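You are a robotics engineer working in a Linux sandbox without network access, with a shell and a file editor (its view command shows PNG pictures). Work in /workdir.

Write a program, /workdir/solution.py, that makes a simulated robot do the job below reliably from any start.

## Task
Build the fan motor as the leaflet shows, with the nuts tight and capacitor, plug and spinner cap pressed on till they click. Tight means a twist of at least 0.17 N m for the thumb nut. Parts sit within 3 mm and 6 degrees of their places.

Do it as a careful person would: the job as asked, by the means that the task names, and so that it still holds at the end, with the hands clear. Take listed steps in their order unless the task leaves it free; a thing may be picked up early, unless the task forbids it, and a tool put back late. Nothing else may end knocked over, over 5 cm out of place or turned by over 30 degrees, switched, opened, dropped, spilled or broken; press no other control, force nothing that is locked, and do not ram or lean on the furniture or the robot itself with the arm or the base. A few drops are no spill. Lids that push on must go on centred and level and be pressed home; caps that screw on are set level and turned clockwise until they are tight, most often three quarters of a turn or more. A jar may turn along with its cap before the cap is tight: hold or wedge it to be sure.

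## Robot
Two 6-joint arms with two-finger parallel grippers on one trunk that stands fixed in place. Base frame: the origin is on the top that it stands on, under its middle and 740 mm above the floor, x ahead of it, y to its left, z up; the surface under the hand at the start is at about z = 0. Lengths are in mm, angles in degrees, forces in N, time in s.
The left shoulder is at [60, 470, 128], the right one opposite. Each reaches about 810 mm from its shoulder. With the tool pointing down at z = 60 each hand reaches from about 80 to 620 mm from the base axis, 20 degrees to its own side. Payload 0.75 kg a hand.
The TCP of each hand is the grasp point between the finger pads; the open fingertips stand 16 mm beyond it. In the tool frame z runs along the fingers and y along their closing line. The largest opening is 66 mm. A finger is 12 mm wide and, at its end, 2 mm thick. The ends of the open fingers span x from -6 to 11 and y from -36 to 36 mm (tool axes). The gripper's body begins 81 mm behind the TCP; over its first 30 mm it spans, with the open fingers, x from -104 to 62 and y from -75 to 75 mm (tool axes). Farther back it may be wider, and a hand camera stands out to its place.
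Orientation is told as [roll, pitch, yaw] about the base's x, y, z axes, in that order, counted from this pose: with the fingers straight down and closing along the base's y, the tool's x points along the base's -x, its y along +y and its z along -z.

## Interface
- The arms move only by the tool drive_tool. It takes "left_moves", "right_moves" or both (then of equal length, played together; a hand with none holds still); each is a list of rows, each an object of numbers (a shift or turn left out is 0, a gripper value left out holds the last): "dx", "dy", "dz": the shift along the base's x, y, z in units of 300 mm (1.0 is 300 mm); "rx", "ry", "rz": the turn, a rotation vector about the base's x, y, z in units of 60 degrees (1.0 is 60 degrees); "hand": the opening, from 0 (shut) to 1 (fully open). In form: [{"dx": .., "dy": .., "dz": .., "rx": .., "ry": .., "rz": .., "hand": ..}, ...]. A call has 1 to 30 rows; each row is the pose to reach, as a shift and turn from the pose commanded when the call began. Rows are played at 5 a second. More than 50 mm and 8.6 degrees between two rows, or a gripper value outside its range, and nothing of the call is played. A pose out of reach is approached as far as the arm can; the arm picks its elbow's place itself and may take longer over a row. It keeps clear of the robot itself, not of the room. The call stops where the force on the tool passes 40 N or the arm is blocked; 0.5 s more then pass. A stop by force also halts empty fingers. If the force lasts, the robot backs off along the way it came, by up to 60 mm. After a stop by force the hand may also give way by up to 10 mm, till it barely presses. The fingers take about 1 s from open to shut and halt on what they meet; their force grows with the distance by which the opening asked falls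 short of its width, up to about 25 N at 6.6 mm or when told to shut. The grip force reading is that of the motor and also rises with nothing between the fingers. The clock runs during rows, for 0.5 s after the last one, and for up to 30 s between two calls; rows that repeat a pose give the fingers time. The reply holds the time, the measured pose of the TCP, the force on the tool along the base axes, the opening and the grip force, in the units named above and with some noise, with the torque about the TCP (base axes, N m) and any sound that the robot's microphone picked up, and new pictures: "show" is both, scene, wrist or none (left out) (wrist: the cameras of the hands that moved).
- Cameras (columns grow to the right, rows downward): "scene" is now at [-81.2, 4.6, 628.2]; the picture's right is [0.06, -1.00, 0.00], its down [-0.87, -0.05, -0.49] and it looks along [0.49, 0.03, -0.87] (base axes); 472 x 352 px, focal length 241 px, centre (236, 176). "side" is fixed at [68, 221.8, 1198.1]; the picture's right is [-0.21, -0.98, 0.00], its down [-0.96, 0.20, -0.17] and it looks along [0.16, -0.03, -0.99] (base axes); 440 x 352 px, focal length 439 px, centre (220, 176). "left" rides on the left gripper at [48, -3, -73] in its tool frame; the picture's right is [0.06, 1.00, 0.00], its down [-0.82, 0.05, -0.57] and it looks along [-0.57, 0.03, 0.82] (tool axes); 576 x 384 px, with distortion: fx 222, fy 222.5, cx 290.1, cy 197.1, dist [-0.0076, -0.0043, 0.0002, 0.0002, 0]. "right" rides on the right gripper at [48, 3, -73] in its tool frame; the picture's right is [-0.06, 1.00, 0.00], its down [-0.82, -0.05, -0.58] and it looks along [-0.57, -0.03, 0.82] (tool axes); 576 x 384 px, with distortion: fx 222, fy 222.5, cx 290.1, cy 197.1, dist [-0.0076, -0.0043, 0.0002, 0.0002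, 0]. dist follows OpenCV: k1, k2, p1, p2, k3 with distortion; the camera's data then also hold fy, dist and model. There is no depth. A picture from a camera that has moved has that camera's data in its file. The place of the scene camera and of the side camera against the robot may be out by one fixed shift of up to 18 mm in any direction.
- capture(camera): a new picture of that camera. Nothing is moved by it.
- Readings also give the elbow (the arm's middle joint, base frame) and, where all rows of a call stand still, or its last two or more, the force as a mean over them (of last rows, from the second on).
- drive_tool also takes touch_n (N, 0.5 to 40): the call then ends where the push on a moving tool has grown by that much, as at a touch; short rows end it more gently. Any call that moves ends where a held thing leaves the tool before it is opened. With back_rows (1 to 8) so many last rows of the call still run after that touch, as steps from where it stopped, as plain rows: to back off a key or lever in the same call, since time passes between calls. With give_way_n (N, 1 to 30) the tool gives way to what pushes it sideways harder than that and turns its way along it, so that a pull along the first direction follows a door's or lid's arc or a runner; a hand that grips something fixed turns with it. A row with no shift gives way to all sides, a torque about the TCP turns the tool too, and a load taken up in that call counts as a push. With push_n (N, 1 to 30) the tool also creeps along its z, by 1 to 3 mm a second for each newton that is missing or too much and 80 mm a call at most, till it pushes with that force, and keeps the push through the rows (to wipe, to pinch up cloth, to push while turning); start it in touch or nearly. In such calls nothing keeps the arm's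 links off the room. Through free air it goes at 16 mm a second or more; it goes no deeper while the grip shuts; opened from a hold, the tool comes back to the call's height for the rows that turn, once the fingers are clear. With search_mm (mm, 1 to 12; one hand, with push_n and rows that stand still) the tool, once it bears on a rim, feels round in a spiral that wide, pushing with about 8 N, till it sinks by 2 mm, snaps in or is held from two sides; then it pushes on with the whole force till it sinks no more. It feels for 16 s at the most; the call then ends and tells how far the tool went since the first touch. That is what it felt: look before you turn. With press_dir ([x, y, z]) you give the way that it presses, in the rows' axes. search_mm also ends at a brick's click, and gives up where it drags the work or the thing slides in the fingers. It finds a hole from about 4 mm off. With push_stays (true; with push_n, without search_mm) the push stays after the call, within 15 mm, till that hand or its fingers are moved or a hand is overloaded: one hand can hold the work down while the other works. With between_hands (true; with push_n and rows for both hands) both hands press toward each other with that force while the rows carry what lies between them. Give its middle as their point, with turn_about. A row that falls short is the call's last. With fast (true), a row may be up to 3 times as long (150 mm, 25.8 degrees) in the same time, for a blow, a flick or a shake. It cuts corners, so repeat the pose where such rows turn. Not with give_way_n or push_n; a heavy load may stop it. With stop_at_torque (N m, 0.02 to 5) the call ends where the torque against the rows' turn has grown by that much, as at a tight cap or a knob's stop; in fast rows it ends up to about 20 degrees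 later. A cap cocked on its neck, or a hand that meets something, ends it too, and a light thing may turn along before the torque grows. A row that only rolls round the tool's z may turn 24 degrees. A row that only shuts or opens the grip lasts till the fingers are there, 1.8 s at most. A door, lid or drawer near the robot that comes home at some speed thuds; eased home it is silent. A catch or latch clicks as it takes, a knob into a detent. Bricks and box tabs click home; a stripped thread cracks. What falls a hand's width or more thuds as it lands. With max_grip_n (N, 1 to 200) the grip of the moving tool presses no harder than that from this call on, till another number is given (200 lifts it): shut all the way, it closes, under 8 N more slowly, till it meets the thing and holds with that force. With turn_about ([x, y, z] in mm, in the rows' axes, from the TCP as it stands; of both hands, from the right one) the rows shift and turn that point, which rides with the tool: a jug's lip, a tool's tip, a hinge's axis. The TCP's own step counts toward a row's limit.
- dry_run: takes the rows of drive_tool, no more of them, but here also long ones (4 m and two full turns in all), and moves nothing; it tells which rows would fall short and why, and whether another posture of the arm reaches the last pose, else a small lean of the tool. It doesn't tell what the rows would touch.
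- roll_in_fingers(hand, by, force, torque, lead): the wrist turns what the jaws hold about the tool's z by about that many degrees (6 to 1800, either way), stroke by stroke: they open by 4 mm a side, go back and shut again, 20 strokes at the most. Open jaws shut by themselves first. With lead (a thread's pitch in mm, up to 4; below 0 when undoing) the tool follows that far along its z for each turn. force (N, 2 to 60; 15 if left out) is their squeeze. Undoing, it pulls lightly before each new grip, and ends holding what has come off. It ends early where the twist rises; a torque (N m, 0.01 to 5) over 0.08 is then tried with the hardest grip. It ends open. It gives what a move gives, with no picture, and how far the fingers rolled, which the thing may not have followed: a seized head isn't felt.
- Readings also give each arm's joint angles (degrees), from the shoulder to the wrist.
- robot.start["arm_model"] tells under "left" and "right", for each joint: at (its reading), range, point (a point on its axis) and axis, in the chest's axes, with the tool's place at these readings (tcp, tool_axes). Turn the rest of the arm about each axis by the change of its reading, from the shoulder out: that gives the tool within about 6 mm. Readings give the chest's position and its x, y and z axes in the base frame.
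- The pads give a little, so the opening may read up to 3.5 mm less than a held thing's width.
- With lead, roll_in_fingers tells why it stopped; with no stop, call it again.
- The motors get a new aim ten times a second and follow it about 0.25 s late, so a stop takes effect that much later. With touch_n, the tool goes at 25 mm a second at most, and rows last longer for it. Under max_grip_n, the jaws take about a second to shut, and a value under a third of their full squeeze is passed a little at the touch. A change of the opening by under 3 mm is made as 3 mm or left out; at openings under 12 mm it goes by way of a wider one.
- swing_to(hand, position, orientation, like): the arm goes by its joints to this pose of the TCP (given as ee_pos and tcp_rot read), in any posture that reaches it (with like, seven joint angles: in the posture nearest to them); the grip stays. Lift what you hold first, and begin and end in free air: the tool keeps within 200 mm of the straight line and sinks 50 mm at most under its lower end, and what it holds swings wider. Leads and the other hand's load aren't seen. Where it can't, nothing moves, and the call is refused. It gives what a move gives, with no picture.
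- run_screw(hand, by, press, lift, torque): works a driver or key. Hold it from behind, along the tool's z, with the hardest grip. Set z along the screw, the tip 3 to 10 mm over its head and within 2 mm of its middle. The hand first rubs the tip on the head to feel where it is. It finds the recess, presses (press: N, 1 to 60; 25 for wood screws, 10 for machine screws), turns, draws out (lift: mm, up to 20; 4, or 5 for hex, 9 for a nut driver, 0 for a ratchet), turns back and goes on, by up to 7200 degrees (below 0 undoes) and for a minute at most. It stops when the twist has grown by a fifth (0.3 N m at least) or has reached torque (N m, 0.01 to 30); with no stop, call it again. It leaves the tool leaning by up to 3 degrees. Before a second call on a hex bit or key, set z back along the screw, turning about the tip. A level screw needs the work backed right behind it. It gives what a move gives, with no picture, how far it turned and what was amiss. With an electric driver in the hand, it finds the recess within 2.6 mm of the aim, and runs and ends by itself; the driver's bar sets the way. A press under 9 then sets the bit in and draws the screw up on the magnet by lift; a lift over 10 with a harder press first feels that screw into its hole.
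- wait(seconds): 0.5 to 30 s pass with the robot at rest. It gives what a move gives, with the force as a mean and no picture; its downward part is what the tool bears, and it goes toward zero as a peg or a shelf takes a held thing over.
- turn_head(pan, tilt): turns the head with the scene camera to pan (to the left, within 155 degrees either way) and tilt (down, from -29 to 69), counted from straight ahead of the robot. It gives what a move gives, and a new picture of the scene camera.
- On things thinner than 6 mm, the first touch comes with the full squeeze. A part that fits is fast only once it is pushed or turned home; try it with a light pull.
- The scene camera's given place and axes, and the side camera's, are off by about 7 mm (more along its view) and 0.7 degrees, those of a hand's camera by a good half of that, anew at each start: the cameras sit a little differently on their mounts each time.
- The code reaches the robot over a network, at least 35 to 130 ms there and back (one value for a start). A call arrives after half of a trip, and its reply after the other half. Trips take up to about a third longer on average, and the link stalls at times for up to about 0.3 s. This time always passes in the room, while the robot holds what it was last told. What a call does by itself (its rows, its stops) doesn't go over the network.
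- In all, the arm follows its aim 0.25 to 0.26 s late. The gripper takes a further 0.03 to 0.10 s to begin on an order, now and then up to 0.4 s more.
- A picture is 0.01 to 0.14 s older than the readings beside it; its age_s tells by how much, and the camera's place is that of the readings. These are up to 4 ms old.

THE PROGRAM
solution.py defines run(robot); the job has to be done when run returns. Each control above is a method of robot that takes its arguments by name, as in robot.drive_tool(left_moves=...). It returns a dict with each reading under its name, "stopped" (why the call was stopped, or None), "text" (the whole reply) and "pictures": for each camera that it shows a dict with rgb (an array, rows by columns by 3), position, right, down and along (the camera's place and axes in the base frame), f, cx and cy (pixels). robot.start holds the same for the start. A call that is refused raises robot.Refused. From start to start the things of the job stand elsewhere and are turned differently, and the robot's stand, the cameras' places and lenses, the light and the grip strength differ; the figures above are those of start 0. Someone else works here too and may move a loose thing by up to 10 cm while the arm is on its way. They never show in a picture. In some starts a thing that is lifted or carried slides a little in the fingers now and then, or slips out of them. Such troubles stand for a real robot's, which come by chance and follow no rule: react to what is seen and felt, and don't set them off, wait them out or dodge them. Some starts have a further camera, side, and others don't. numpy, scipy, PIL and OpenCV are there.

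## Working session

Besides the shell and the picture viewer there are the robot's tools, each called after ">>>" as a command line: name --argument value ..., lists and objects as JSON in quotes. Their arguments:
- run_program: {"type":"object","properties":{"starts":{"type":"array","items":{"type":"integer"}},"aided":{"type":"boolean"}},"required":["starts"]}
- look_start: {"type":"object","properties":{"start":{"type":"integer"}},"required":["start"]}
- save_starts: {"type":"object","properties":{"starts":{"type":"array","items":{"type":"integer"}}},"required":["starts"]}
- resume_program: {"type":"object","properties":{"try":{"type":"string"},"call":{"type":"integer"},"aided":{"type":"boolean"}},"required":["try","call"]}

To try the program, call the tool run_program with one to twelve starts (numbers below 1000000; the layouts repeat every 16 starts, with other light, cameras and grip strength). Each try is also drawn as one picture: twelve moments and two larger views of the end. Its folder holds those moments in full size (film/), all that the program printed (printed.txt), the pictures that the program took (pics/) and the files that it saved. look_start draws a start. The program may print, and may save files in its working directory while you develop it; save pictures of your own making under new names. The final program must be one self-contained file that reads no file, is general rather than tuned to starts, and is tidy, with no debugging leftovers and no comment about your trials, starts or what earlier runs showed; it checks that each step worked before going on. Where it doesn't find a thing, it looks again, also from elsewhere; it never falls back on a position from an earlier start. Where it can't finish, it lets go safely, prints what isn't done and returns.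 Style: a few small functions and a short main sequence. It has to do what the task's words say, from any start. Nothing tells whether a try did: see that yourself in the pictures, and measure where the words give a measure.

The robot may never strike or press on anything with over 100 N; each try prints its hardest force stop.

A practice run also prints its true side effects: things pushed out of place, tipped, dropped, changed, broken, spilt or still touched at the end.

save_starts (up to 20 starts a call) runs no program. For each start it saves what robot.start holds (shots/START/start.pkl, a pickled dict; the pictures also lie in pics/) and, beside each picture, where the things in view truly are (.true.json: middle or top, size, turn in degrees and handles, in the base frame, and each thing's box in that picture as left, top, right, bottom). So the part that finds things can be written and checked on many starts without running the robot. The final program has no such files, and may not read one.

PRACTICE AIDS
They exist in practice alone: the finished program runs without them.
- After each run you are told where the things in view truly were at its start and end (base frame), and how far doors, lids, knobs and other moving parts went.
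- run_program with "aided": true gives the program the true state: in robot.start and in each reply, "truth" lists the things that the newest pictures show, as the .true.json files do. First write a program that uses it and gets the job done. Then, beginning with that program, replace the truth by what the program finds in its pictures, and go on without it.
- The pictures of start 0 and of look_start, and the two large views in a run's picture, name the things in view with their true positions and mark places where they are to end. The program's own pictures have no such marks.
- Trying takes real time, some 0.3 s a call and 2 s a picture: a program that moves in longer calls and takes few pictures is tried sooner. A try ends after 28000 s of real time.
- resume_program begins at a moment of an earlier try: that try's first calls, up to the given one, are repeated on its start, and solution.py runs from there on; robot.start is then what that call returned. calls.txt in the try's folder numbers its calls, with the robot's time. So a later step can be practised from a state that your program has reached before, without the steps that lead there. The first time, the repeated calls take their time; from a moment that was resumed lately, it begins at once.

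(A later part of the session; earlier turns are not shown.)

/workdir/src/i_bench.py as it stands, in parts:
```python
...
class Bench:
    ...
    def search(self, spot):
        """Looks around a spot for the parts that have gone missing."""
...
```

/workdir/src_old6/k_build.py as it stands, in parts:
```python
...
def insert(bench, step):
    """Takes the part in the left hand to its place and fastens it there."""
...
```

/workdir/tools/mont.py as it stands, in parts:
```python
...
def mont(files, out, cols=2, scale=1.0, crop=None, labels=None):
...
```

```bash
cd /workdir; cat > tools/brief.py <<'EOF'
import sys,re
# usage: brief.py RUN START [skip regex]
skip=sys.argv[3] if len(sys.argv)>3 else 'XXXX'
out=[];pk=[]
for l in open(f'/workdir/runs/{sys.argv[1]}_start{sys.argv[2]}/dev.txt'):
    l=l.rstrip()
    if not re.search(r'STEP|PECK|SEEN.*OFF|TAMPED|ROLLED|SQUARED|MISHAP|UNFIN|END|CRASH|INVENT|pressed|Error',l) or re.search(skip,l): continue
    m=re.search(r'PECK .*height (\S+) (IN|blocked)',l)
    if m: pk.append(m[1]+('*' if m[2]=='IN' else '')); continue
    if pk: out[-1]+='  pecks '+' '.join(pk); pk=[]
    l=re.sub(r' cpu \d+','',l); l=l.replace('the twist at the wrist rose to the torque asked for','TIGHT').replace('None ','')
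    out.append(re.sub(' +',' ',l)[:140])
print('\n'.join(out))
EOF
for s in 41 42 43 44; do echo == $s; python3 tools/brief.py 015 $s 'ROLLED|pressed 6|SEEN thumb'; done
```

```text
== 41
[71 306s] INVENTORY 19 missing []
[71 306s] STEP 0 bearing  pecks -0.4*
[102 408s] STEP 1 stator yoke  pecks 1.3*
[123 451s] STEP 2 red pole  pecks 26.2 25.3 25.9 26.5 0.0*
[176 536s] STEP 3 red pole  pecks -0.4*
[200 582s] STEP 4 yellow pole  pecks 2.7*
[225 629s] STEP 5 yellow pole
[236 658s] MISHAP the yellow pole slipped out of the fingers [ 105.8 -288.22 138.15]  pecks 26.4 26.4 26.2 26.2 26.5 25.9 25.4 25.5 25.6 25.6
[336 840s] MISHAP the yellow pole would not go in None
[338 849s] MISHAP the yellow pole slipped out of the fingers [126.13 113.96 46.79]
[375 945s] MISHAP the yellow pole slipped out of the fingers [128.96 88.11 58.62]
[375 945s] UNFINISHED the yellow pole slipped out of the fingers
[375 945s] STEP 6 rotor
[384 974s] MISHAP the rotor slipped out of the fingers [ 100.07 -163.9 107.35]  pecks 2.4*
[442 1106s] TAMPED -1.6
[444 1109s] STEP 7 spacer  pecks -2.0*
[481 1187s] STEP 8 bearing  pecks 1.9*
[502 1228s] SEEN bearing released at 1.4 [0.91 0.9 0.17 0.29] [-2.37 -2.09 -0.29 -8.15 7.59 -0.34] OFF TRUE [-0.8 4.2 0.6] tilt 0
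[509 1238s] TAMPED -1.2
[511 1242s] SEEN bearing released at 0.0 [0.92 0.96 0.06 0.36] [-2.1 -1.61 -0.28 -6.84 7.67 -0.18] OFF TRUE [-1.2 3.2 0.8] tilt 0
[521 1255s] TAMPED -0.8
[523 1258s] SEEN bearing released at 0.0 [0.95 0.96 0.18 0.39] [-2.49 -1.49 -0.36 -5.79 8.68 0.09] OFF TRUE [-0.7 3.3 0.9] tilt 0
[532 1270s] TAMPED -0.3
[534 1274s] STEP 9 end shield  pecks 1.0*
[549 1311s] STEP 10 thumb nut
[559 1333s] MISHAP the thumb nut slipped out of the fingers [287.68 -76.25 107.92]  pecks 6.5*
[604 1469s] MISHAP the thumb nut does not sit in its place [361.63 164.48 104.48]  pecks 5.9*
[656 1840s] STEP 11 thumb nut  pecks 10.1 5.1*
[709 2149s] STEP 12 thumb nut  pecks 5.3*
[763 2432s] STEP 13 thumb nut  pecks 4.3*
[821 2844s] STEP 14 plug
[821 2844s] UNFINISHED the hand has no room to take the plug
[821 2844s] STEP 15 capacitor  pecks 2.8*
[858 2933s] pressed 14 short by 10.1 push 2.7 snap
[860 2936s] SEEN capacitor released at -1.7 [0.8 0.76 0.71] [ 0.31 2.19 -0.12 5.63 0.32 0.28] OFF TRUE [-2.3 53.5 14.6] tilt 1
[860 2936s] STEP 16 drive collar  pecks 0.9*
[900 3033s] STEP 17 impeller
[910 3058s] MISHAP the impeller slipped out of the fingers [265.82 554.11 176.72]
[926 3113s] MISHAP the impeller slipped out of the fingers [266.54 553.52 184.26]  pecks 2.6*
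[955 3192s] STEP 18 spinner cap  pecks 11.3 11.8 11.2 11.4 12.0 11.8 11.4 6.3*
[1029 3323s] pressed 14 short by 12.2 push -5.5 snap
[1031 3327s] SEEN spinner cap released at 0.5 [1.03 0.99 0.76] [-2.76 3.12 -0.19 -1.28 -0.87 0.22] OFF TRUE [ -8. 13.7 -24.9] tilt 2
[1033 3334s] END [5, 14]
== 42
[72 305s] INVENTORY 19 missing []
[72 305s] STEP 0 bearing  pecks 3.3*
[91 368s] STEP 1 stator yoke  pecks 0.7*
[110 408s] STEP 2 red pole  pecks 25.1 -0.6*
[141 466s] STEP 3 red pole  pecks -0.8*
[166 515s] STEP 4 yellow pole  pecks 0.8*
[208 616s] STEP 5 yellow pole  pecks 26.6 1.1*
[260 730s] STEP 6 rotor  pecks -1.4*
[308 829s] TAMPED -0.3
[310 832s] STEP 7 spacer  pecks 2.5*
[351 926s] STEP 8 bearing  pecks 0.3*
[393 1024s] STEP 9 end shield  pecks -0.4*
[409 1060s] STEP 10 thumb nut  pecks 5.3*
[466 1600s] STEP 11 thumb nut  pecks 4.4*
[510 1864s] STEP 12 thumb nut  pecks 4.9*
[573 2257s] STEP 13 thumb nut  pecks 9.2 9.2 5.9*
[649 2802s] STEP 14 plug
[678 2882s] MISHAP the plug is no longer where it was [254.2 -47.23 29.95]
[684 2911s] MISHAP the plug is no longer where it was [255.74 -47.55 29.95]  pecks 6.1 9.2 10.3 7.1 10.3 10.6 10.9 10.6 7.9 10.8
[758 3028s] MISHAP the plug would not go in None  pecks 9.4 8.7 3.6*
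[790 3081s] pressed 14 short by 11.2 push 5.4 snap
[792 3084s] STEP 15 capacitor
[835 3196s] MISHAP the fingers missed the capacitor [130.29 -71.11 15.05]  pecks 6.8 0.8*
[865 3254s] pressed 14 short by 9.7 push 0.2 snap
[867 3257s] STEP 16 drive collar  pecks -0.2*
[888 3299s] STEP 17 impeller  pecks 2.8*
[907 3343s] SEEN impeller released at 3.3 [0.82 0.88 0.45] [-0.71 0.72 3.58 -1.2 -1.77 -3.5 ] OFF TRUE [-21.4 -6.1 -3.4] tilt 1
[917 3355s] TAMPED 1.7
[919 3359s] STEP 18 spinner cap  pecks 11.4 11.9 11.7 11.7 -0.2*
[979 3481s] pressed 14 short by 13.6 push -0.8 None
[981 3485s] pressed 22 short by 10.5 push 2.8 None
[983 3488s] SEEN spinner cap released at -0.7 [1.1 1.07 0.57] [ 3.48 -0.59 0.3 -1.25 -4.33 -0.91] OFF TRUE [-26.9 -3.8 -24.6] tilt 1
[991 3498s] pressed 22 short by 10.4 push 8.4 None
[993 3501s] pressed 30 short by 10.2 push 10.1 None
[993 3501s] TAMPED 0.2
[995 3504s] SEEN spinner cap released at 0.0 [-0.29 0.01 -0.08] [ -7.71 -10.88 0.59 13.71 -10.53 -0.55] OFF TRUE [-16.3 11.2 -25.5] tilt 1
[995 3504s] MISHAP the spinner cap does not sit in its place [325.9 109.37 165.55]
[1001 3531s] UNFINISHED the hand has no room to take the spinner cap
[1003 3542s] END [18]
== 43
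[67 291s] INVENTORY 19 missing []
[67 291s] STEP 0 bearing
[70 324s] MISHAP the bearing is no longer where it was [ 363.26 -260. 4.01]  pecks 0.3*
[103 414s] STEP 1 stator yoke  pecks -0.0*
[122 456s] STEP 2 red pole  pecks -0.5*
[142 497s] STEP 3 red pole  pecks -0.3*
[182 595s] STEP 4 yellow pole  pecks 26.9 0.8*
[211 644s] STEP 5 yellow pole  pecks 0.4*
[234 691s] STEP 6 rotor  pecks 1.9*
[276 790s] SEEN rotor released at 1.9 [0.57 0.57 0.36 0.53] [ 1.72 -3.05 -0.09 -1.79 -0.73 1.52] OFF TRUE [-4.5 -1.1 0. ] tilt 0
[284 800s] TAMPED 1.0
[286 803s] STEP 7 spacer  pecks -1.1*
[306 843s] STEP 8 bearing  pecks -0.0*
[346 938s] STEP 9 end shield  pecks -0.1*
[365 979s] STEP 10 thumb nut  pecks 5.0*
[411 1591s] STEP 11 thumb nut  pecks 4.5*
[454 2136s] STEP 12 thumb nut  pecks 5.2*
[515 2500s] STEP 13 thumb nut  pecks 5.0*
[580 2879s] STEP 14 plug  pecks 7.1 6.6 6.4 6.6 6.5 4.3*
[676 3062s] pressed 14 short by 13.4 push 0.6 None
[678 3066s] pressed 22 short by 9.2 push 2.6 snap
[680 3069s] SEEN plug released at -3.3 [0.77 0.8 0.66] [ 0.29 -2.07 0.05 -4.46 -0.75 -0.28] OFF TRUE [ -3.8 -52.7 12.3] tilt 2
[680 3069s] STEP 15 capacitor  pecks 7.0 2.1*
[728 3180s] pressed 14 short by 9.3 push 0.5 snap
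[730 3183s] STEP 16 drive collar  pecks 0.6*
[747 3220s] STEP 17 impeller  pecks 40.9 41.0 40.7 41.3 41.4 41.5 41.1 41.2 40.9 41.5
[811 3322s] MISHAP the impeller would not go in None  pecks 41.1 40.7 40.9 40.8 40.7 40.5 40.7 40.5 40.4 40.4
[883 3435s] MISHAP the impeller would not go in None  pecks 39.7 38.9 39.8 39.7 39.4 39.8 39.4 39.4 39.5 39.3
[961 3564s] MISHAP the impeller would not go in None  pecks 40.4 40.1 39.8 39.7 40.3 39.7 0.2*
[1018 3663s] SEEN impeller released at 0.0 [0.15 0.26 0.04] [ 7.83 2.92 -2.81 -9.81 2.12 5.57] OFF TRUE [ 8.6 5.7 -26.3] tilt 30
[1018 3663s] MISHAP the impeller does not sit in its place [404.66 174.94 133.41]
[1018 3663s] UNFINISHED the impeller does not sit in its place
[1018 3663s] STEP 18 spinner cap  pecks -5.3*
[1064 3772s] pressed 14 short by 0.3 push 1.0 None
[1066 3773s] pressed 22 short by -0.2 push 0.5 None
[1068 3776s] SEEN spinner cap released at -12.3 [0.28 0.44 0.23] [ -1.33 -2.01 -11.82 -12.01 -8.57 -0.87] OFF TRUE [-14.2 14.7 -30.5] tilt 1
[1068 3776s] MISHAP the spinner cap does not sit in its place [382.71 165.02 152.43]
[1124 4024s] INVENTORY 0 missing ['impeller', 'spinner cap']
[1164 4199s] INVENTORY 0 missing ['impeller', 'spinner cap']
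[1204 4373s] INVENTORY 0 missing ['impeller', 'spinner cap']
[1204 4373s] UNFINISHED no spinner cap was found
[1206 4391s] END [17, 18, 'late']
== 44
[61 264s] INVENTORY 19 missing []
[61 264s] STEP 0 bearing  pecks 1.6*
[78 323s] STEP 1 stator yoke  pecks 0.1*
[97 363s] STEP 2 red pole  pecks -0.2*
[123 408s] STEP 3 red pole  pecks 1.0*
[170 515s] STEP 4 yellow pole  pecks 1.4*
[193 557s] STEP 5 yellow pole
[217 607s] MISHAP the yellow pole slipped out of the fingers [115.82 96.03 188.01]  pecks 27.1 1.1*
[246 672s] STEP 6 rotor  pecks 3.5*
[286 760s] SEEN rotor released at 4.0 [0.59 0.58 0.47 0.54] [-1.62 -3.9 -0.07 -3.87 0.83 -0.22] OFF TRUE [ 0.8 3. -0.1] tilt 0
[293 769s] TAMPED -7.8
[295 772s] STEP 7 spacer  pecks 5.3*
[321 818s] SEEN spacer released at 5.3 [ 0.75 0.51 -0.24 -0.18] [-1.05 -1.1 -0.07 -9.33 4.04 0.01] OFF TRUE [-0.1 7.2 0.3] tilt 0
[331 829s] TAMPED 2.9
[333 832s] SEEN spacer released at 0.0 [ 0.79 0.75 -0.05 -0.16] [-0.72 -1.21 -0.07 -8.17 3.88 -0.09] OFF TRUE [ 0.3 6.2 -0. ] tilt 0
[343 843s] TAMPED 2.6
[345 846s] SEEN spacer released at 0.0 [ 0.71 0.67 -0.02 -0.11] [-0.84 -0.87 -0.03 -7.32 3.58 0.07] OFF TRUE [-0.4 6.9 -0.1] tilt 0
[355 858s] TAMPED 2.9
[357 861s] SEEN spacer released at 0.0 [ 0.68 0.65 -0.16 0.25] [-0.77 -0.77 -0.05 -6.97 4.34 -0.14] OFF TRUE [ 0.4 6.8 -0. ] tilt 0
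[367 873s] TAMPED 2.8
[369 876s] SEEN spacer released at 0.0 [ 0.73 0.66 -0.09 0.08] [-0.44 -0.67 -0.06 -7.07 2.39 -0.45] OFF TRUE [ 0.1 5.8 -0. ] tilt 0
[369 876s] MISHAP the spacer does not sit in its place [317.19 124.24 76.96]
[378 892s] MISHAP the spacer slipped out of the fingers [285.44 171.94 139.67]
[409 1018s] INVENTORY 11 missing ['spacer']
[433 1118s] INVENTORY 11 missing ['spacer']
[457 1218s] INVENTORY 11 missing ['spacer']
[457 1218s] UNFINISHED no spacer was found
[457 1218s] STEP 8 bearing  pecks 0.9*
[498 1311s] STEP 9 end shield  pecks 1.0*
[518 1353s] STEP 10 thumb nut  pecks 4.7*
[544 1629s] STEP 11 thumb nut  pecks 4.4*
[574 1908s] STEP 12 thumb nut  pecks 5.0*
[641 2482s] STEP 13 thumb nut  pecks 6.0*
[710 3178s] MISHAP the thumb nut does not sit in its place [360.3 83.69 104.39]
[721 3218s] MISHAP the thumb nut slipped out of the fingers [359.83 83.55 138.92]
[766 3413s] INVENTORY 5 missing ['spacer', 'thumb nut']
[801 3558s] INVENTORY 6 missing ['spacer']
[826 3669s] INVENTORY 6 missing ['spacer']
[833 3689s] MISHAP the thumb nut slipped out of the fingers [360.92 83.37 136.7 ]
[882 3895s] INVENTORY 6 missing ['spacer']
[907 4004s] INVENTORY 6 missing ['spacer']
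[936 4126s] INVENTORY 6 missing ['spacer']
[941 4139s] MISHAP the thumb nut slipped out of the fingers [359.57 83.21 137.53]
[941 4139s] UNFINISHED the thumb nut slipped out of the fingers
[943 4146s] END [7, 13, 'late']
```

```bash
cd /workdir; sed -n '/STEP 16/,/\[720/p' runs/015_start32/dev.txt | grep -vE "trim off|spot" | cut -c1-200 | tail -36; ls runs/015_start32/d_* | wc -l; cat tools/mont.py | head -20; cat src/c_models.py | sed -n '60,147p'
```

```text
[690 2581s]    at grip [-0.24 -0.67 -0.9   0.22 -0.29  0.07] push 5.0
[691 2582s]    gripped gap 40.6 (width 40.6) force 32.2
[692 2584s]    hold impeller gap 40.6 len 1733 [0.26 0.26] [-1.22  2.21 -1.71 -5.01 -1.58  0.67] TRUE [19.6 -4.1 -3.3] tilt 8
[695 2596s]    hold impeller gap 40.6 len 1683 [0.32 0.32] [ 0.09  0.91 -0.52 -2.86 -0.13 -0.43] TRUE [-19.8 -10.9  -3.1] tilt 2
[695 2596s]    base share 0.36 len 195 [-0.05  1.77 -0.57  0.2  -0.03 -0.03]
[695 2596s]    guide rotor share 0.17 len 70 [-0.07 -0.04  0.    1.38 -0.96  0.  ] lean 1.2 TRUE [-0.3  1.4  1. ] tilt 0
[696 2599s]    hold impeller gap 40.6 len 1658 [0.32 0.32] [-0.01 -0.02 -0.05 -0.07  0.02 -0.04] TRUE [-19.6 -10.6  -2.7] tilt 1
[696 2599s]    base share 0.38 len 244 [ 0.29  0.96 -0.24  0.07 -0.05 -0.07]
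[696 2599s]    guide rotor share 0.13 len 88 [-0.02 -0.05  0.    0.6  -0.09  0.01] lean 1.8 TRUE [-0.4  2.8  0.7] tilt 0
[697 2601s]    hold impeller gap 40.6 len 1663 [0.31 0.31] [ 0.01  0.01 -0.04  0.    0.02  0.  ] TRUE [-20.3 -10.5  -3. ] tilt 2
[697 2601s]    base share 0.37 len 225 [ 0.3   0.49 -0.35  0.04  0.   -0.08]
[697 2601s]    guide rotor share 0.12 len 64 [-0.03 -0.11  0.    0.73 -0.03  0.  ] lean 2.5 TRUE [-0.5  4.2  0.8] tilt 0
[699 2604s]   over rim 39.4 [-0.28  0.37 41.95 -0.41 -0.1  -0.03] push 3.8
[700 2606s]   dipped 39.4 [-0.28  0.27 41.96 -0.41 -0.1  -0.04] push 11.5
[700 2606s]  PECK impeller (0, 0) height 42.0 blocked 2.6
[701 2607s]    hold impeller gap 40.6 len 1663 [0.3 0.3] [ 0.   -0.03  0.02  0.03 -0.   -0.01] TRUE [-19.8 -11.1  -3.4] tilt 2
[701 2607s]    base share 0.30 len 194 [ 0.06  0.75 -0.28  0.05 -0.01 -0.04]
[701 2607s]    guide rotor share 0.23 len 74 [-0.02 -0.13  0.01  1.03  0.81  0.  ] lean 3.3 TRUE [-1.2  5.4  0.8] tilt 0
[705 2611s]   over rim 39.4 [-0.01  1.13 42.63 -0.07 -0.01 -0.15] push -1.2
[706 2613s]   dipped 39.4 [-0.42  0.81 41.76 -0.02  0.18 -0.14] push 10.7
[706 2613s]  PECK impeller (-1.1, 0) height 41.8 blocked 2.4
[707 2615s]    hold impeller gap 40.6 len 1665 [0.28 0.28] [ 0.1   0.01 -0.1  -0.06  0.03 -0.06] TRUE [-19.7 -10.8  -3.6] tilt 3
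[707 2615s]    base share 0.30 len 226 [ 0.2   0.77  0.07  0.07  0.01 -0.04]
[707 2615s]    guide rotor share 0.33 len 60 [-0.09 -0.14  0.01  1.44  0.08  0.01] lean 4.7 TRUE [-1.4  7.3  0.5] tilt 0
[709 2617s]   over rim 39.4 [-0.47  0.81 42.72 -0.56 -0.09  0.1 ] push -2.2
[710 2619s]   dipped 39.4 [-0.41  0.11 41.61 -0.39  0.17  0.11] push 11.4
[710 2619s]  PECK impeller (1.1, 0) height 41.5 blocked 2.1
[711 2621s]    hold impeller gap 40.6 len 1665 [0.28 0.28] [0.04 0.01 0.   0.07 0.18 0.02] TRUE [-19.8 -10.6  -3.3] tilt 5
[711 2621s]    base share 0.24 len 263 [-0.12  1.03 -0.04  0.11  0.02 -0.  ]
[711 2621s]    guide rotor share 0.41 len 56 [-0.18 -0.09  0.01  0.8  -0.72 -0.01] lean 5.6 TRUE [-0.   8.2  0.7] tilt 0
[714 2624s]   over rim 39.4 [-0.38  0.64 41.64 -0.7  -0.18  0.09] push 2.9
[715 2626s]   dipped 39.4 [-0.55  0.59 41.55 -0.77 -0.06  0.09] push 10.2
[715 2626s]  PECK impeller (-0.5, 0.8) height 41.6 blocked 2.2
[716 2628s]    hold impeller gap 40.6 len 1662 [0.29 0.29] [-0.03 -0.07  0.18  0.17  0.09  0.03] TRUE [-19.5 -10.8  -3.3] tilt 5
[716 2628s]    base share 0.20 len 224 [ 0.15  0.67  0.09  0.08 -0.02 -0.05]
[716 2628s]    guide rotor share 0.39 len 14 [ 0.05 -0.01  0.    0.23  0.98  0.01] lean 5.8 TRUE [-1.5  8.8  0.6] tilt 0
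349
import sys, cv2, numpy as np
def mont(files, out, cols=2, scale=1.0, crop=None, labels=None):
    ims=[]
    for i,f in enumerate(files):
        im=cv2.imread(f) if isinstance(f,str) else f.copy()
        if im is None: im=np.zeros((352,472,3),np.uint8)
        if crop: im=im[crop[1]:crop[3],crop[0]:crop[2]]
        if scale!=1: im=cv2.resize(im,None,fx=scale,fy=scale,interpolation=cv2.INTER_CUBIC if scale>1 else cv2.INTER_AREA)
        im=np.ascontiguousarray(im)
        lab=labels[i] if labels else (f[-28:] if isinstance(f,str) else '')
        cv2.putText(im,lab,(3,12),cv2.FONT_HERSHEY_SIMPLEX,0.42,(0,255,0),1)
        ims.append(im)
    h=max(i.shape[0] for i in ims); w=max(i.shape[1] for i in ims)
    rows=(len(ims)+cols-1)//cols
    M=np.zeros((rows*h,cols*w,3),np.uint8)
    for k,im in enumerate(ims):
        r,c=divmod(k,cols); M[r*h:r*h+im.shape[0],c*w:c*w+im.shape[1]]=im
    cv2.imwrite(out,M)
if __name__=='__main__':
    import argparse
            + strip(back, face, 11.4, 37.5, 'iron'))


def rotor_model():
    body = [(4.9, 13.2), (20.8, 13.2), (20.8, 16), (20.8, 41.8), (20.8, 43.2), (20.4, 44.2), (19.6, 44.8), (18.6, 45), (4.9, 45)]
    shaft = [(4.9, 92.6), (4, 92.6), (4, 141), (3.7, 141.6), (3, 142), (0, 142)]
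    return lathe([(0, 0), (4.9, 0), *body, *shaft], ['steel'] * 4 + ['iron'] + ['grey'] * 5 + ['steel'] * 6)


def bearing_model():
    profile = [(5.1, 0), (8, 0), (12.35, 0), (14.8, 0), (14.8, 9), (12.35, 9), (8, 9), (5.4, 9), (5.1, 0)]
    return lathe(profile, ['steel', 'black', 'steel', 'steel'] * 2, 32)


def shield_model():
    hub = lathe([(7.8, 30.9), (15.4, 30.9), (15.4, 22.3), (19.9, 22.3), (19.9, 39), (7.8, 39), (7.8, 30.9)], 'grey', 32)
    arm = box(19.4, 51.7, -4.7, 4.7, 25.6, 30.7, 'grey') + placed(tube(3.35, 7.8, 0, 31.1, 'grey', 20), shift(59))
    return hub + tube(47.9, 52.2, 25.3, 30.6, 'grey', 48) + placed(placed(arm, turn(Z, 45)), *QUARTERS)


def nut_model():
    return lathe([(3.2, 0), (6, 0), (6, 4.5), (11.5, 4.5), (11.5, 14.6), (3.2, 14.6), (3.2, 0)], 'brass')


def plug_model():
    wire = [apply(shift(7.4 * np.cos(a), 0, 28 + 6.9 * np.sin(a)) @ turn(Y, -np.degrees(a)) @ turn(X, 90), ring(1, 0, 8))
            for a in np.linspace(0, np.pi, 7)]
    return box(-12, 12, -5.8, 5.8, 0, 28, 'white') + loft(wire, 'blue')


def capacitor_model():
    label = box(-15.5, 15.5, 7.8, 7.9, 20.5, 26.5, 'steel')
    return box(-19, 19, -7.8, 7.8, 0, 30, 'black') + placed(label, QUARTERS[0], QUARTERS[2])


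def impeller_model():
    half = np.array([(18.7, 10.4, 8), (41.3, 30, 9), (65.5, 43, 9), (79.7, 39, 6.5), (97.3, 15.3, 2.3)])
    edge = np.r_[half * [1, -1, -1], half[::-1]] + 13 * Z
    spine = edge * [0.99, 0, 0] + 13 * Z
    blade = loft([spine - Z, edge - Z, edge + Z, spine + Z], 'blue')
    return tube(4.1, 20.3, 0, 25.5, 'blue', 32) + placed(blade, *[turn(Z, a) for a in (0, 120, 240)])


def cap_model():
    return lathe([(0, 12), (4, 12), (4, 0), (13, 0), (13, 12), (11.7, 18), (6.2, 23), (0, 23)], 'white')


def finger_corners(gap):
    """The corners of the convex pieces that make up both fingers, in the tool's axes."""
    sections = ((16, -1.6, 8.1, 0, 1.8), (-30, -18.2, 21, 4.6, 18.4), (-55, -27, 28, 7, 27),
                (-48, -20, 24, 6, 42), (-70, -28, 31, 7, 42))
    loops = [np.c_[rectangle(*section[1:]) + (0, gap / 2), np.full(4, section[0])] for section in sections]
    return [np.concatenate(piece) * [1, side, 1] for piece in (loops[:3], loops[3:]) for side in (1, -1)]


FINGER = Solid([skin for corners in finger_corners(0)[::2] for skin in loft(corners.reshape(-1, 4, 3)[::-1], 'black')], 50)


class Kind(Solid):
    """A kind of thing. It looks the same after so many turns about its axis, and some kinds upside down as well.
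    It can rest with each of the given directions pointing down. A mass is given, in kg, where it matters."""

    def __init__(self, name, skins, turns=1, flips=False, rests=(-Z,), spacing=1.5, mass=0.0):
        super().__init__(skins, spacing)
        self.name, self.round, self.mass = name, turns == ROUND, mass
        over = shift(*self.middle * Z) @ turn(X, 180) @ shift(*-self.middle * Z)
        self.alike = np.array([turn(Z, 360 * n / turns) @ p for p in (np.eye(4), over)[:1 + flips] for n in range(turns)])
        self.downs, self.rests = np.array(rests), [onto(down, -Z) for down in rests]
        self.hull = np.r_[self.corners[ConvexHull(self.corners).vertices], self.points[evenly(np.ones(len(self.points)), 40)]]


ROUND = 24
BASE = Kind('base', base_model(), spacing=3)
BOARD = Kind('board', board_model(), spacing=3)
LEAFLET = Kind('leaflet', leaflet_model(), spacing=50)
BEARING = Kind('bearing', bearing_model(), ROUND, True, (-Z, X))
YOKE = Kind('stator yoke', yoke_model(), 4, True, spacing=2, mass=0.55)
RED_POLE = Kind('red pole', pole_model('red'), rests=(-Z, Z, X, -X, Y, -Y))
YELLOW_POLE = Kind('yellow pole', pole_model('yellow'), rests=(-Z, Z, X, -X, Y, -Y))
ROTOR = Kind('rotor', rotor_model(), ROUND, rests=(-Z, X), spacing=2, mass=0.45)
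SPACER = Kind('spacer', tube(5.2, 9, 0, 14, 'brass'), ROUND, True, (-Z, X))
SHIELD = Kind('end shield', shield_model(), 4, rests=(-Z, Z), spacing=2)
NUT = Kind('thumb nut', nut_model(), ROUND, rests=(-Z, Z, X))
PLUG = Kind('plug', plug_model(), 2, rests=(-Z, X, Y))
CAPACITOR = Kind('capacitor', capacitor_model(), 2, rests=(-Z, Z, X, Y))
COLLAR = Kind('drive collar', tube(4.3, 11, 0, 10, 'black'), ROUND, True, (-Z, X))
IMPELLER = Kind('impeller', impeller_model(), 3, True, spacing=3)
CAP = Kind('spinner cap', cap_model(), ROUND, rests=(-Z, Z, X))
```

```bash
cd /workdir; cat > tools/ds.py <<'EOF'
# montage of dump pictures by call number: ds.py RUN START lo hi [tags regex] [cols] [scale]
import sys,re,glob,cv2,numpy as np
sys.path.insert(0,'/workdir/tools'); from mont import mont
def dumps(run,st):
    L=[l for l in open(f'/workdir/runs/{run}_start{st}/dev.txt') if re.search(r'\]\s+(base share|guide |SEEN|refit|hold )',l)]
    F=sorted(glob.glob(f'/workdir/runs/{run}_start{st}/d_*.jpg'),key=lambda f:int(f.split('/')[-1].split('_')[1]))
    return [(int(l[1:].split()[0]),f,l) for l,f in zip(L,F)]
if __name__=='__main__':
    run,st,lo,hi=sys.argv[1:5]; tags=sys.argv[5] if len(sys.argv)>5 else '.'; cols=int(sys.argv[6]) if len(sys.argv)>6 else 4; sc=float(sys.argv[7]) if len(sys.argv)>7 else 1
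    F=[f for n,f,l in dumps(run,st) if int(lo)<=n<=int(hi) and re.search(tags,f.split('/')[-1])][:24]
    mont(F,'/workdir/view/m.png',cols,sc,labels=['']*len(F)); print(len(F))
EOF
python3 tools/ds.py 015 32 695 697 . 3; cat tools/rp.py tools/logs.py tools/dev.py; sed -n 1,140p src/e_view.py
```

```text
9
# replays the pictures of a logged run as Views
from logs import *
def logviews(run,upto=999):
    L=loadlog(run); st=Stub(L); arms={h:Arm(st,h) for h in ('left','right')}; V=[]
    for n,(name,kw,o) in enumerate(L[1:upto+1],1):
        for h,a in arms.items():
            if h+'_ee_pos' in o: a.note(o)
            if h in o['pictures'] and 'file' in o['pictures'][h]: v=View(a,withrgb(o['pictures'][h])); v.n=n; V.append(v)
    return L,(arms['left'],arms['right']),V
def whiten(arms,V):
    for a in arms:
        a.white=np.median([v.table for v in V[:17] if v.arm is a],axis=0)
    for v in V: v.table=v.table_colour(v.arm.white)
from dev import *
def loadlog(run):
    f=open(f'/workdir/runs/{run}/log.pkl','rb'); L=[]
    while True:
        try: L.append(pickle.load(f))
        except (EOFError,pickle.UnpicklingError): break
    for cam in ('left','right','scene','side'):
        fs=sorted(glob.glob(f'/workdir/runs/{run}/pics/*_{cam}.png'),key=lambda f:int(os.path.basename(f).split('_')[0]))
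        ps=[l[2]['pictures'][cam] for l in L if cam in l[2]['pictures']]
        for p,f in zip(ps,fs): p['file']=f
    return L
def withrgb(p): return dict(p,rgb=np.ascontiguousarray(cv2.imread(p['file'])[...,::-1]))
def full(o): return dict(o,pictures={k:withrgb(p) for k,p in o['pictures'].items() if 'file' in p})
class Stub:
    def __init__(s,L): s.start=L[0][2]
import os; os.environ['OPENBLAS_NUM_THREADS']='1'
import sys,pickle,json,glob,time
sys.path.insert(0,'/workdir/tools')
OFFLINE=True
for f in sorted(glob.glob('/workdir/src/*.py')): exec(compile(open(f).read(),f,'exec'))
exec(compile(open('/workdir/tools/devlog.py').read(),'devlog.py','exec'))
from mont import mont
np.set_printoptions(precision=2,suppress=True,linewidth=200)
cv2.setNumThreads(1)
DEG=np.array([1,1,1,57.2958,57.2958,57.2958])
def draw(view,items,scale=2,crop=None,gain=1.3,colours=((0,255,0),(255,0,255),(0,255,255),(255,255,0)),others=(),centre=None,masked=True,labels=None):
    im=cv2.resize(cv2.convertScaleAbs(view.image[...,::-1],alpha=gain),None,fx=scale,fy=scale,interpolation=cv2.INTER_CUBIC); U=[]
    for k,(s,a) in enumerate(items):
        idx=view.outline(s,a,[o for j,o in enumerate(items) if j!=k]+list(others),masked)[0]; uv=(view.project(apply(a,s.points[idx]))+0.5)*scale-0.5; U.append(uv)
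        for u,v in uv: cv2.circle(im,(int(u*16),int(v*16)),int(4*scale**.7),colours[k%len(colours)],-1,cv2.LINE_AA,4)
    if crop:
        U=U[0]; c=(view.project(centre)*scale if centre is not None else (U.min(0)+U.max(0))/2 if len(U) else np.array([288,192])*scale); w=int(crop*scale)
        im=cv2.getRectSubPix(im,(w,w),(float(round(c[0]))+.5*(w%2==0),float(round(c[1]))+.5*(w%2==0)))
    im=np.ascontiguousarray(im[::-1,::-1])
    for (s,a),l in zip(items,labels or []):
        u,v=view.project(apply(a,s.middle))*scale; cv2.putText(im,l,(int(im.shape[1]-u)+8,int(im.shape[0]-v)-8),cv2.FONT_HERSHEY_SIMPLEX,.42,(255,255,255),1)
    return im
def dimfit(make,D,free,sights,spreads=(2,2,1.5,1.5,1,1,.8,.8),spacing=1.5,prior=None,dsig=1.0,masked=True):
    # sights: list of [views, pose, others]
    D=dict(D); D0=dict(D); n=len(free); prior=stiffness(20,10) if prior is None else prior; A0=[s[1] for s in sights]
    for sg in spreads:
        sol=Solid(make(D),spacing); dP=[]
        for k in free:
            for e in (1e-4,-1e-4):
                P=Solid(make({**D,k:D[k]+e}),spacing).points
                if len(P)==len(sol.points): break
            dP.append((P-sol.points)/e)
        N=n+6*len(sights); H=np.zeros((N,N)); b=np.zeros(N); H[:n,:n]=np.eye(n)/dsig**2; b[:n]=[(D0[k]-D[k])/dsig**2 for k in free]; st=[]
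        for v,(views,at,others) in enumerate(sights):
            s=slice(n+6*v,n+6*v+6); H[s,s]+=prior; b[s]+=prior@difference(A0[v],at); cols=np.r_[0:n,n+6*v:n+6*v+6]
            for view in views:
                idx,paints=view.outline(sol,at,others,masked)
                if len(idx)==0: continue
                P=apply(at,sol.points[idx]); uv,nn,ln=view.lines(P,sol.tangents[idx]@at[:3,:3].T); off,w=view.match(uv,nn,paints,sg)
                Q=apply(inverse(view.at),P); m=nn*view.lens[0,0]/Q[:,2:]; g=np.c_[m,-(m*Q[:,:2]).sum(1)/Q[:,2]]@view.at[:3,:3].T
                J=np.c_[np.array([np.sum(g*(d[idx]@at[:3,:3].T),1) for d in dP]).T.reshape(len(idx),n),g,np.cross(P-at[:3,3],g)]; ww=w*ln.clip(0,3)/3/sg**2
                H[np.ix_(cols,cols)]+=J.T@(J*ww[:,None]); b[cols]+=J.T@(ww*off); st.append((w.mean(),np.sqrt((w*off**2).sum()/w.sum())))
        x=np.linalg.solve(H,b)
        for i,k in enumerate(free): D[k]+=x[i]
        for v in range(len(sights)): sights[v][1]=nudged(sights[v][1],x[n+6*v:n+6*v+6])
    sd=np.sqrt(np.diag(np.linalg.inv(H)))[:n]
    print(', '.join(f"{k}={D[k]:.2f}"+(f"(?{s:.1f})" if s>0.2 else '') for k,s in zip(free,sd)),'| w,rms',np.mean(st,0))
    return D


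# ---------------------------------------------------------------- pictures

PAINT_MEANS, PAINT_SPREADS = np.split(np.array(list(COLOURS.values()), np.float32), 2, axis=1)
TO_COLOUR = np.array([[1 / 3, -0.56, 0.83], [1 / 3, -0.27, -1.39], [1 / 3, 0.83, 0.56]], np.float32)


def likeness(colours, paints):
    """From 0 to 1, how well colours agree with paints."""
    off = (colours - PAINT_MEANS[paints]) / PAINT_SPREADS[paints]
    return (1 + np.einsum('...i,...i', off, off) / 9) ** -4


def paint_density(colours):
    """How likely each paint is to show these colours, with the paints along the first axis."""
    paints = np.arange(len(PAINT)).reshape((-1,) + (1,) * (colours.ndim - 1))
    return likeness(colours, paints) / PAINT_SPREADS.prod(axis=1)[paints]


def lens(focal, x, y, fy=None):
    return np.array([(focal, 0, x), (0, fy or focal, y), (0, 0, 1.0)])


class View:
    """A hand camera's picture, with the camera's pose and the part of the picture that the hand leaves free."""

    def __init__(self, arm, picture):
        self.arm, self.read, self.gap = arm, arm.joints - arm.offsets, arm.gap
        self.lens = lens(picture['f'], picture['cx'], picture['cy'], picture.get('fy'))
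        rgb = np.ascontiguousarray(picture['rgb'])
        self.image = cv2.GaussianBlur(cv2.undistort(rgb, self.lens, np.float64(picture.get('dist', [0] * 5))), (0, 0), 0.5)
        self.place()
        self.table = self.table_colour(arm.white)

    def place(self):
        self.tool = self.arm.chain(self.read + self.arm.offsets)[0]
        self.at = self.tool @ self.arm.mount
        self.free = np.ones(self.image.shape[:2], np.uint8)
        for finger in finger_corners(self.gap):
            pixels = np.rint(self.project(apply(self.tool, finger))).astype(np.int32)
            cv2.fillConvexPoly(self.free, cv2.convexHull(pixels), 0)
        self.free = cv2.erode(self.free, np.ones((7, 7), np.uint8), borderValue=0)

    @property
    def hand(self):
        """The fingers and what they hold, as pairs of solid and pose."""
        fingers = [(FINGER, self.tool @ np.diag([1, side, 1, 1]) @ shift(y=self.gap / 2)) for side in (1, -1)]
        return fingers + [(self.arm.load.kind, self.tool @ self.arm.load.at)] if self.arm.load else fingers

    def without(self, things):
        """The free part of the picture, less what shows things higher than the board."""
        mask = self.free.copy()
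        for solid, at in things:
            triangles = solid.facing(at, self.at[:3, 3])
            triangles = triangles[(triangles[..., 2].max(axis=1) > 12.5) | (solid not in (BASE, BOARD))]
            for corners in np.rint(self.project(triangles).clip(-3000, 3000)).astype(np.int32):
                cv2.fillConvexPoly(mask, corners, 0)
        return cv2.erode(mask, None)

    def table_colour(self, white):
        """The commonest colour at the table's level is the table's; a hue known before narrows the choice."""
        below = self.at[:3, 3] * [1, 1, 0] + np.mgrid[-200:200:5, -200:200:5, :1].reshape(3, -1).T
        below = below[self.shows(below) & (below[:, 0] > 50) & (below[:, 0] < 500)]
        colours = np.log(self.sample(self.project(np.r_[below, [self.at[:3, 3]]])[None])[0] + np.float32(10)) @ TO_COLOUR
        near = np.abs(colours[:, 1] + 0.375) < 0.275 if white is None else np.linalg.norm(colours[:, 1:] - white[1:], axis=1) < 0.08
        return np.float32(np.median(colours[near] if near.sum() > 50 else colours if white is None else [white], axis=0))

    def colours(self, rgb):
        return np.log(rgb + np.float32(10)) @ TO_COLOUR - self.table

    def project(self, points):
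        pixels = apply(inverse(self.at), points) @ self.lens.T
        return pixels[..., :2] / np.maximum(pixels[..., 2:], 1e-3)

    def sample(self, pixels, image=None):
        """The picture, or a map of the same size, at pixels given as rows by columns by 2."""
        pixels = pixels.clip(-9, 9999).astype(np.float32)
        return cv2.remap(self.image if image is None else image, pixels, None, cv2.INTER_LINEAR)

    def shows(self, points):
        return self.sample(self.project(points)[None], self.free)[0] > 0 if len(points) else np.zeros(0, bool)

    def outline(self, solid, at, others=(), masked=True):
        index, paints = solid.outline(at, self.at, others)
        points = apply(at, solid.points[index])
        seen = self.shows(points) if masked else np.all(np.abs(self.project(points) / self.lens[:2, 2] - 1) < 0.93, axis=1)
        return index[seen], paints[seen]

    def contrast(self, solid, at):
        """Above 0 where the picture is lighter at a solid's light paints than at its dark ones."""
        eye = self.at[:3, 3]
        areas = np.sum(solid.areas * unit(apply(inverse(at), eye) - solid.triangles[:, 0]), axis=1).clip(0)
        points, which = solid.scatter(areas / (np.bincount(solid.paints, areas)[solid.paints] + 20), 400)
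        points = apply(at, points)
        seen = self.shows(points) & ~hidden(points, solid.facing(at, eye), self.at)
        expected = PAINT_MEANS[solid.paints[which], 0]
        lightness = self.colours(self.sample(self.project(points)[None])[0])[:, 0]
        return np.sum((expected - np.sum(expected * seen) / max(seen.sum(), 1)) * lightness * seen) / (seen.sum() + 3)

    def lines(self, points, tangents):
        """Where pieces of edge lie in the picture, the direction to their left, and their length."""
        pixels = self.project(points)
        along = self.project(points + tangents) - pixels
        return pixels, unit(along)[:, ::-1] * [1, -1], np.linalg.norm(along, axis=1)

    def match(self, pixels, normals, paints, spread):
        """How far to its left each piece of edge is found in the picture, and from 0 to 1 how surely."""
        taps = np.arange(-np.ceil(2.5 * spread) - 2, np.ceil(2.5 * spread) + 2.1, 0.5, dtype=np.float32)
        across = pixels[:, None] + taps[:, None] * normals[:, None]
        beside = 0.8 * normals[:, None, ::-1] * [1, -1]
        profile = (self.sample(across + beside).astype(np.float32) + self.sample(across - beside)) / 2
        slope = profile[:, 5:-1] - profile[:, 1:-5]
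        slope = np.sqrt(np.einsum('...i,...i', slope, slope) / 12)
        before, here, after = slope[:, :-2], slope[:, 1:-1], slope[:, 2:]
        row, tap = np.nonzero((here > before) & (here >= after))
        before, here, after = before[row, tap], here[row, tap], after[row, tap]
        offset = taps[tap + 4] + 0.25 * (before - after) / (before - 2 * here + after)
        weight = here ** 2 / (here ** 2 + 16) * np.exp(-0.5 * (offset / spread) ** 2)
        for paint, side in ((paints[row, 0], tap + 7), (paints[row, 1], tap + 1)):
            weight *= np.where(paint < 0, 1, 0.4 + 0.6 * np.sqrt(likeness(self.colours(profile[row, side]), paint)))
        best, order = np.zeros((2, len(pixels))), weight.argsort()
        best[:, row[order]] = offset[order], weight[order]
        return best

    def equations(self, solid, at, outline, spread):
        """The normal equations for the step that nudges a solid onto its edges, and the length of edge that was
        found and that was sought."""
        index, paints = outline
        if not len(index):
            return np.zeros((6, 6)), np.zeros(6), np.zeros(2)
        points = apply(at, solid.points[index])
        pixels, normals, length = self.lines(points, solid.tangents[index] @ at[:3, :3].T)
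        offset, weight = self.match(pixels, normals, paints, spread)
        local = apply(inverse(self.at), points)
        pull = normals * self.lens[0, 0] / local[:, 2:]
        pull = np.c_[pull, -np.sum(pull * local[:, :2], axis=1) / local[:, 2]] @ self.at[:3, :3].T
        slopes = np.c_[pull, np.cross(points - at[:3, 3], pull)]
        weighted = slopes.T * weight * length.clip(0, 3) / (3 * spread ** 2)
        return weighted @ slopes, weighted @ offset, np.array([weight @ length, length.sum()])
```

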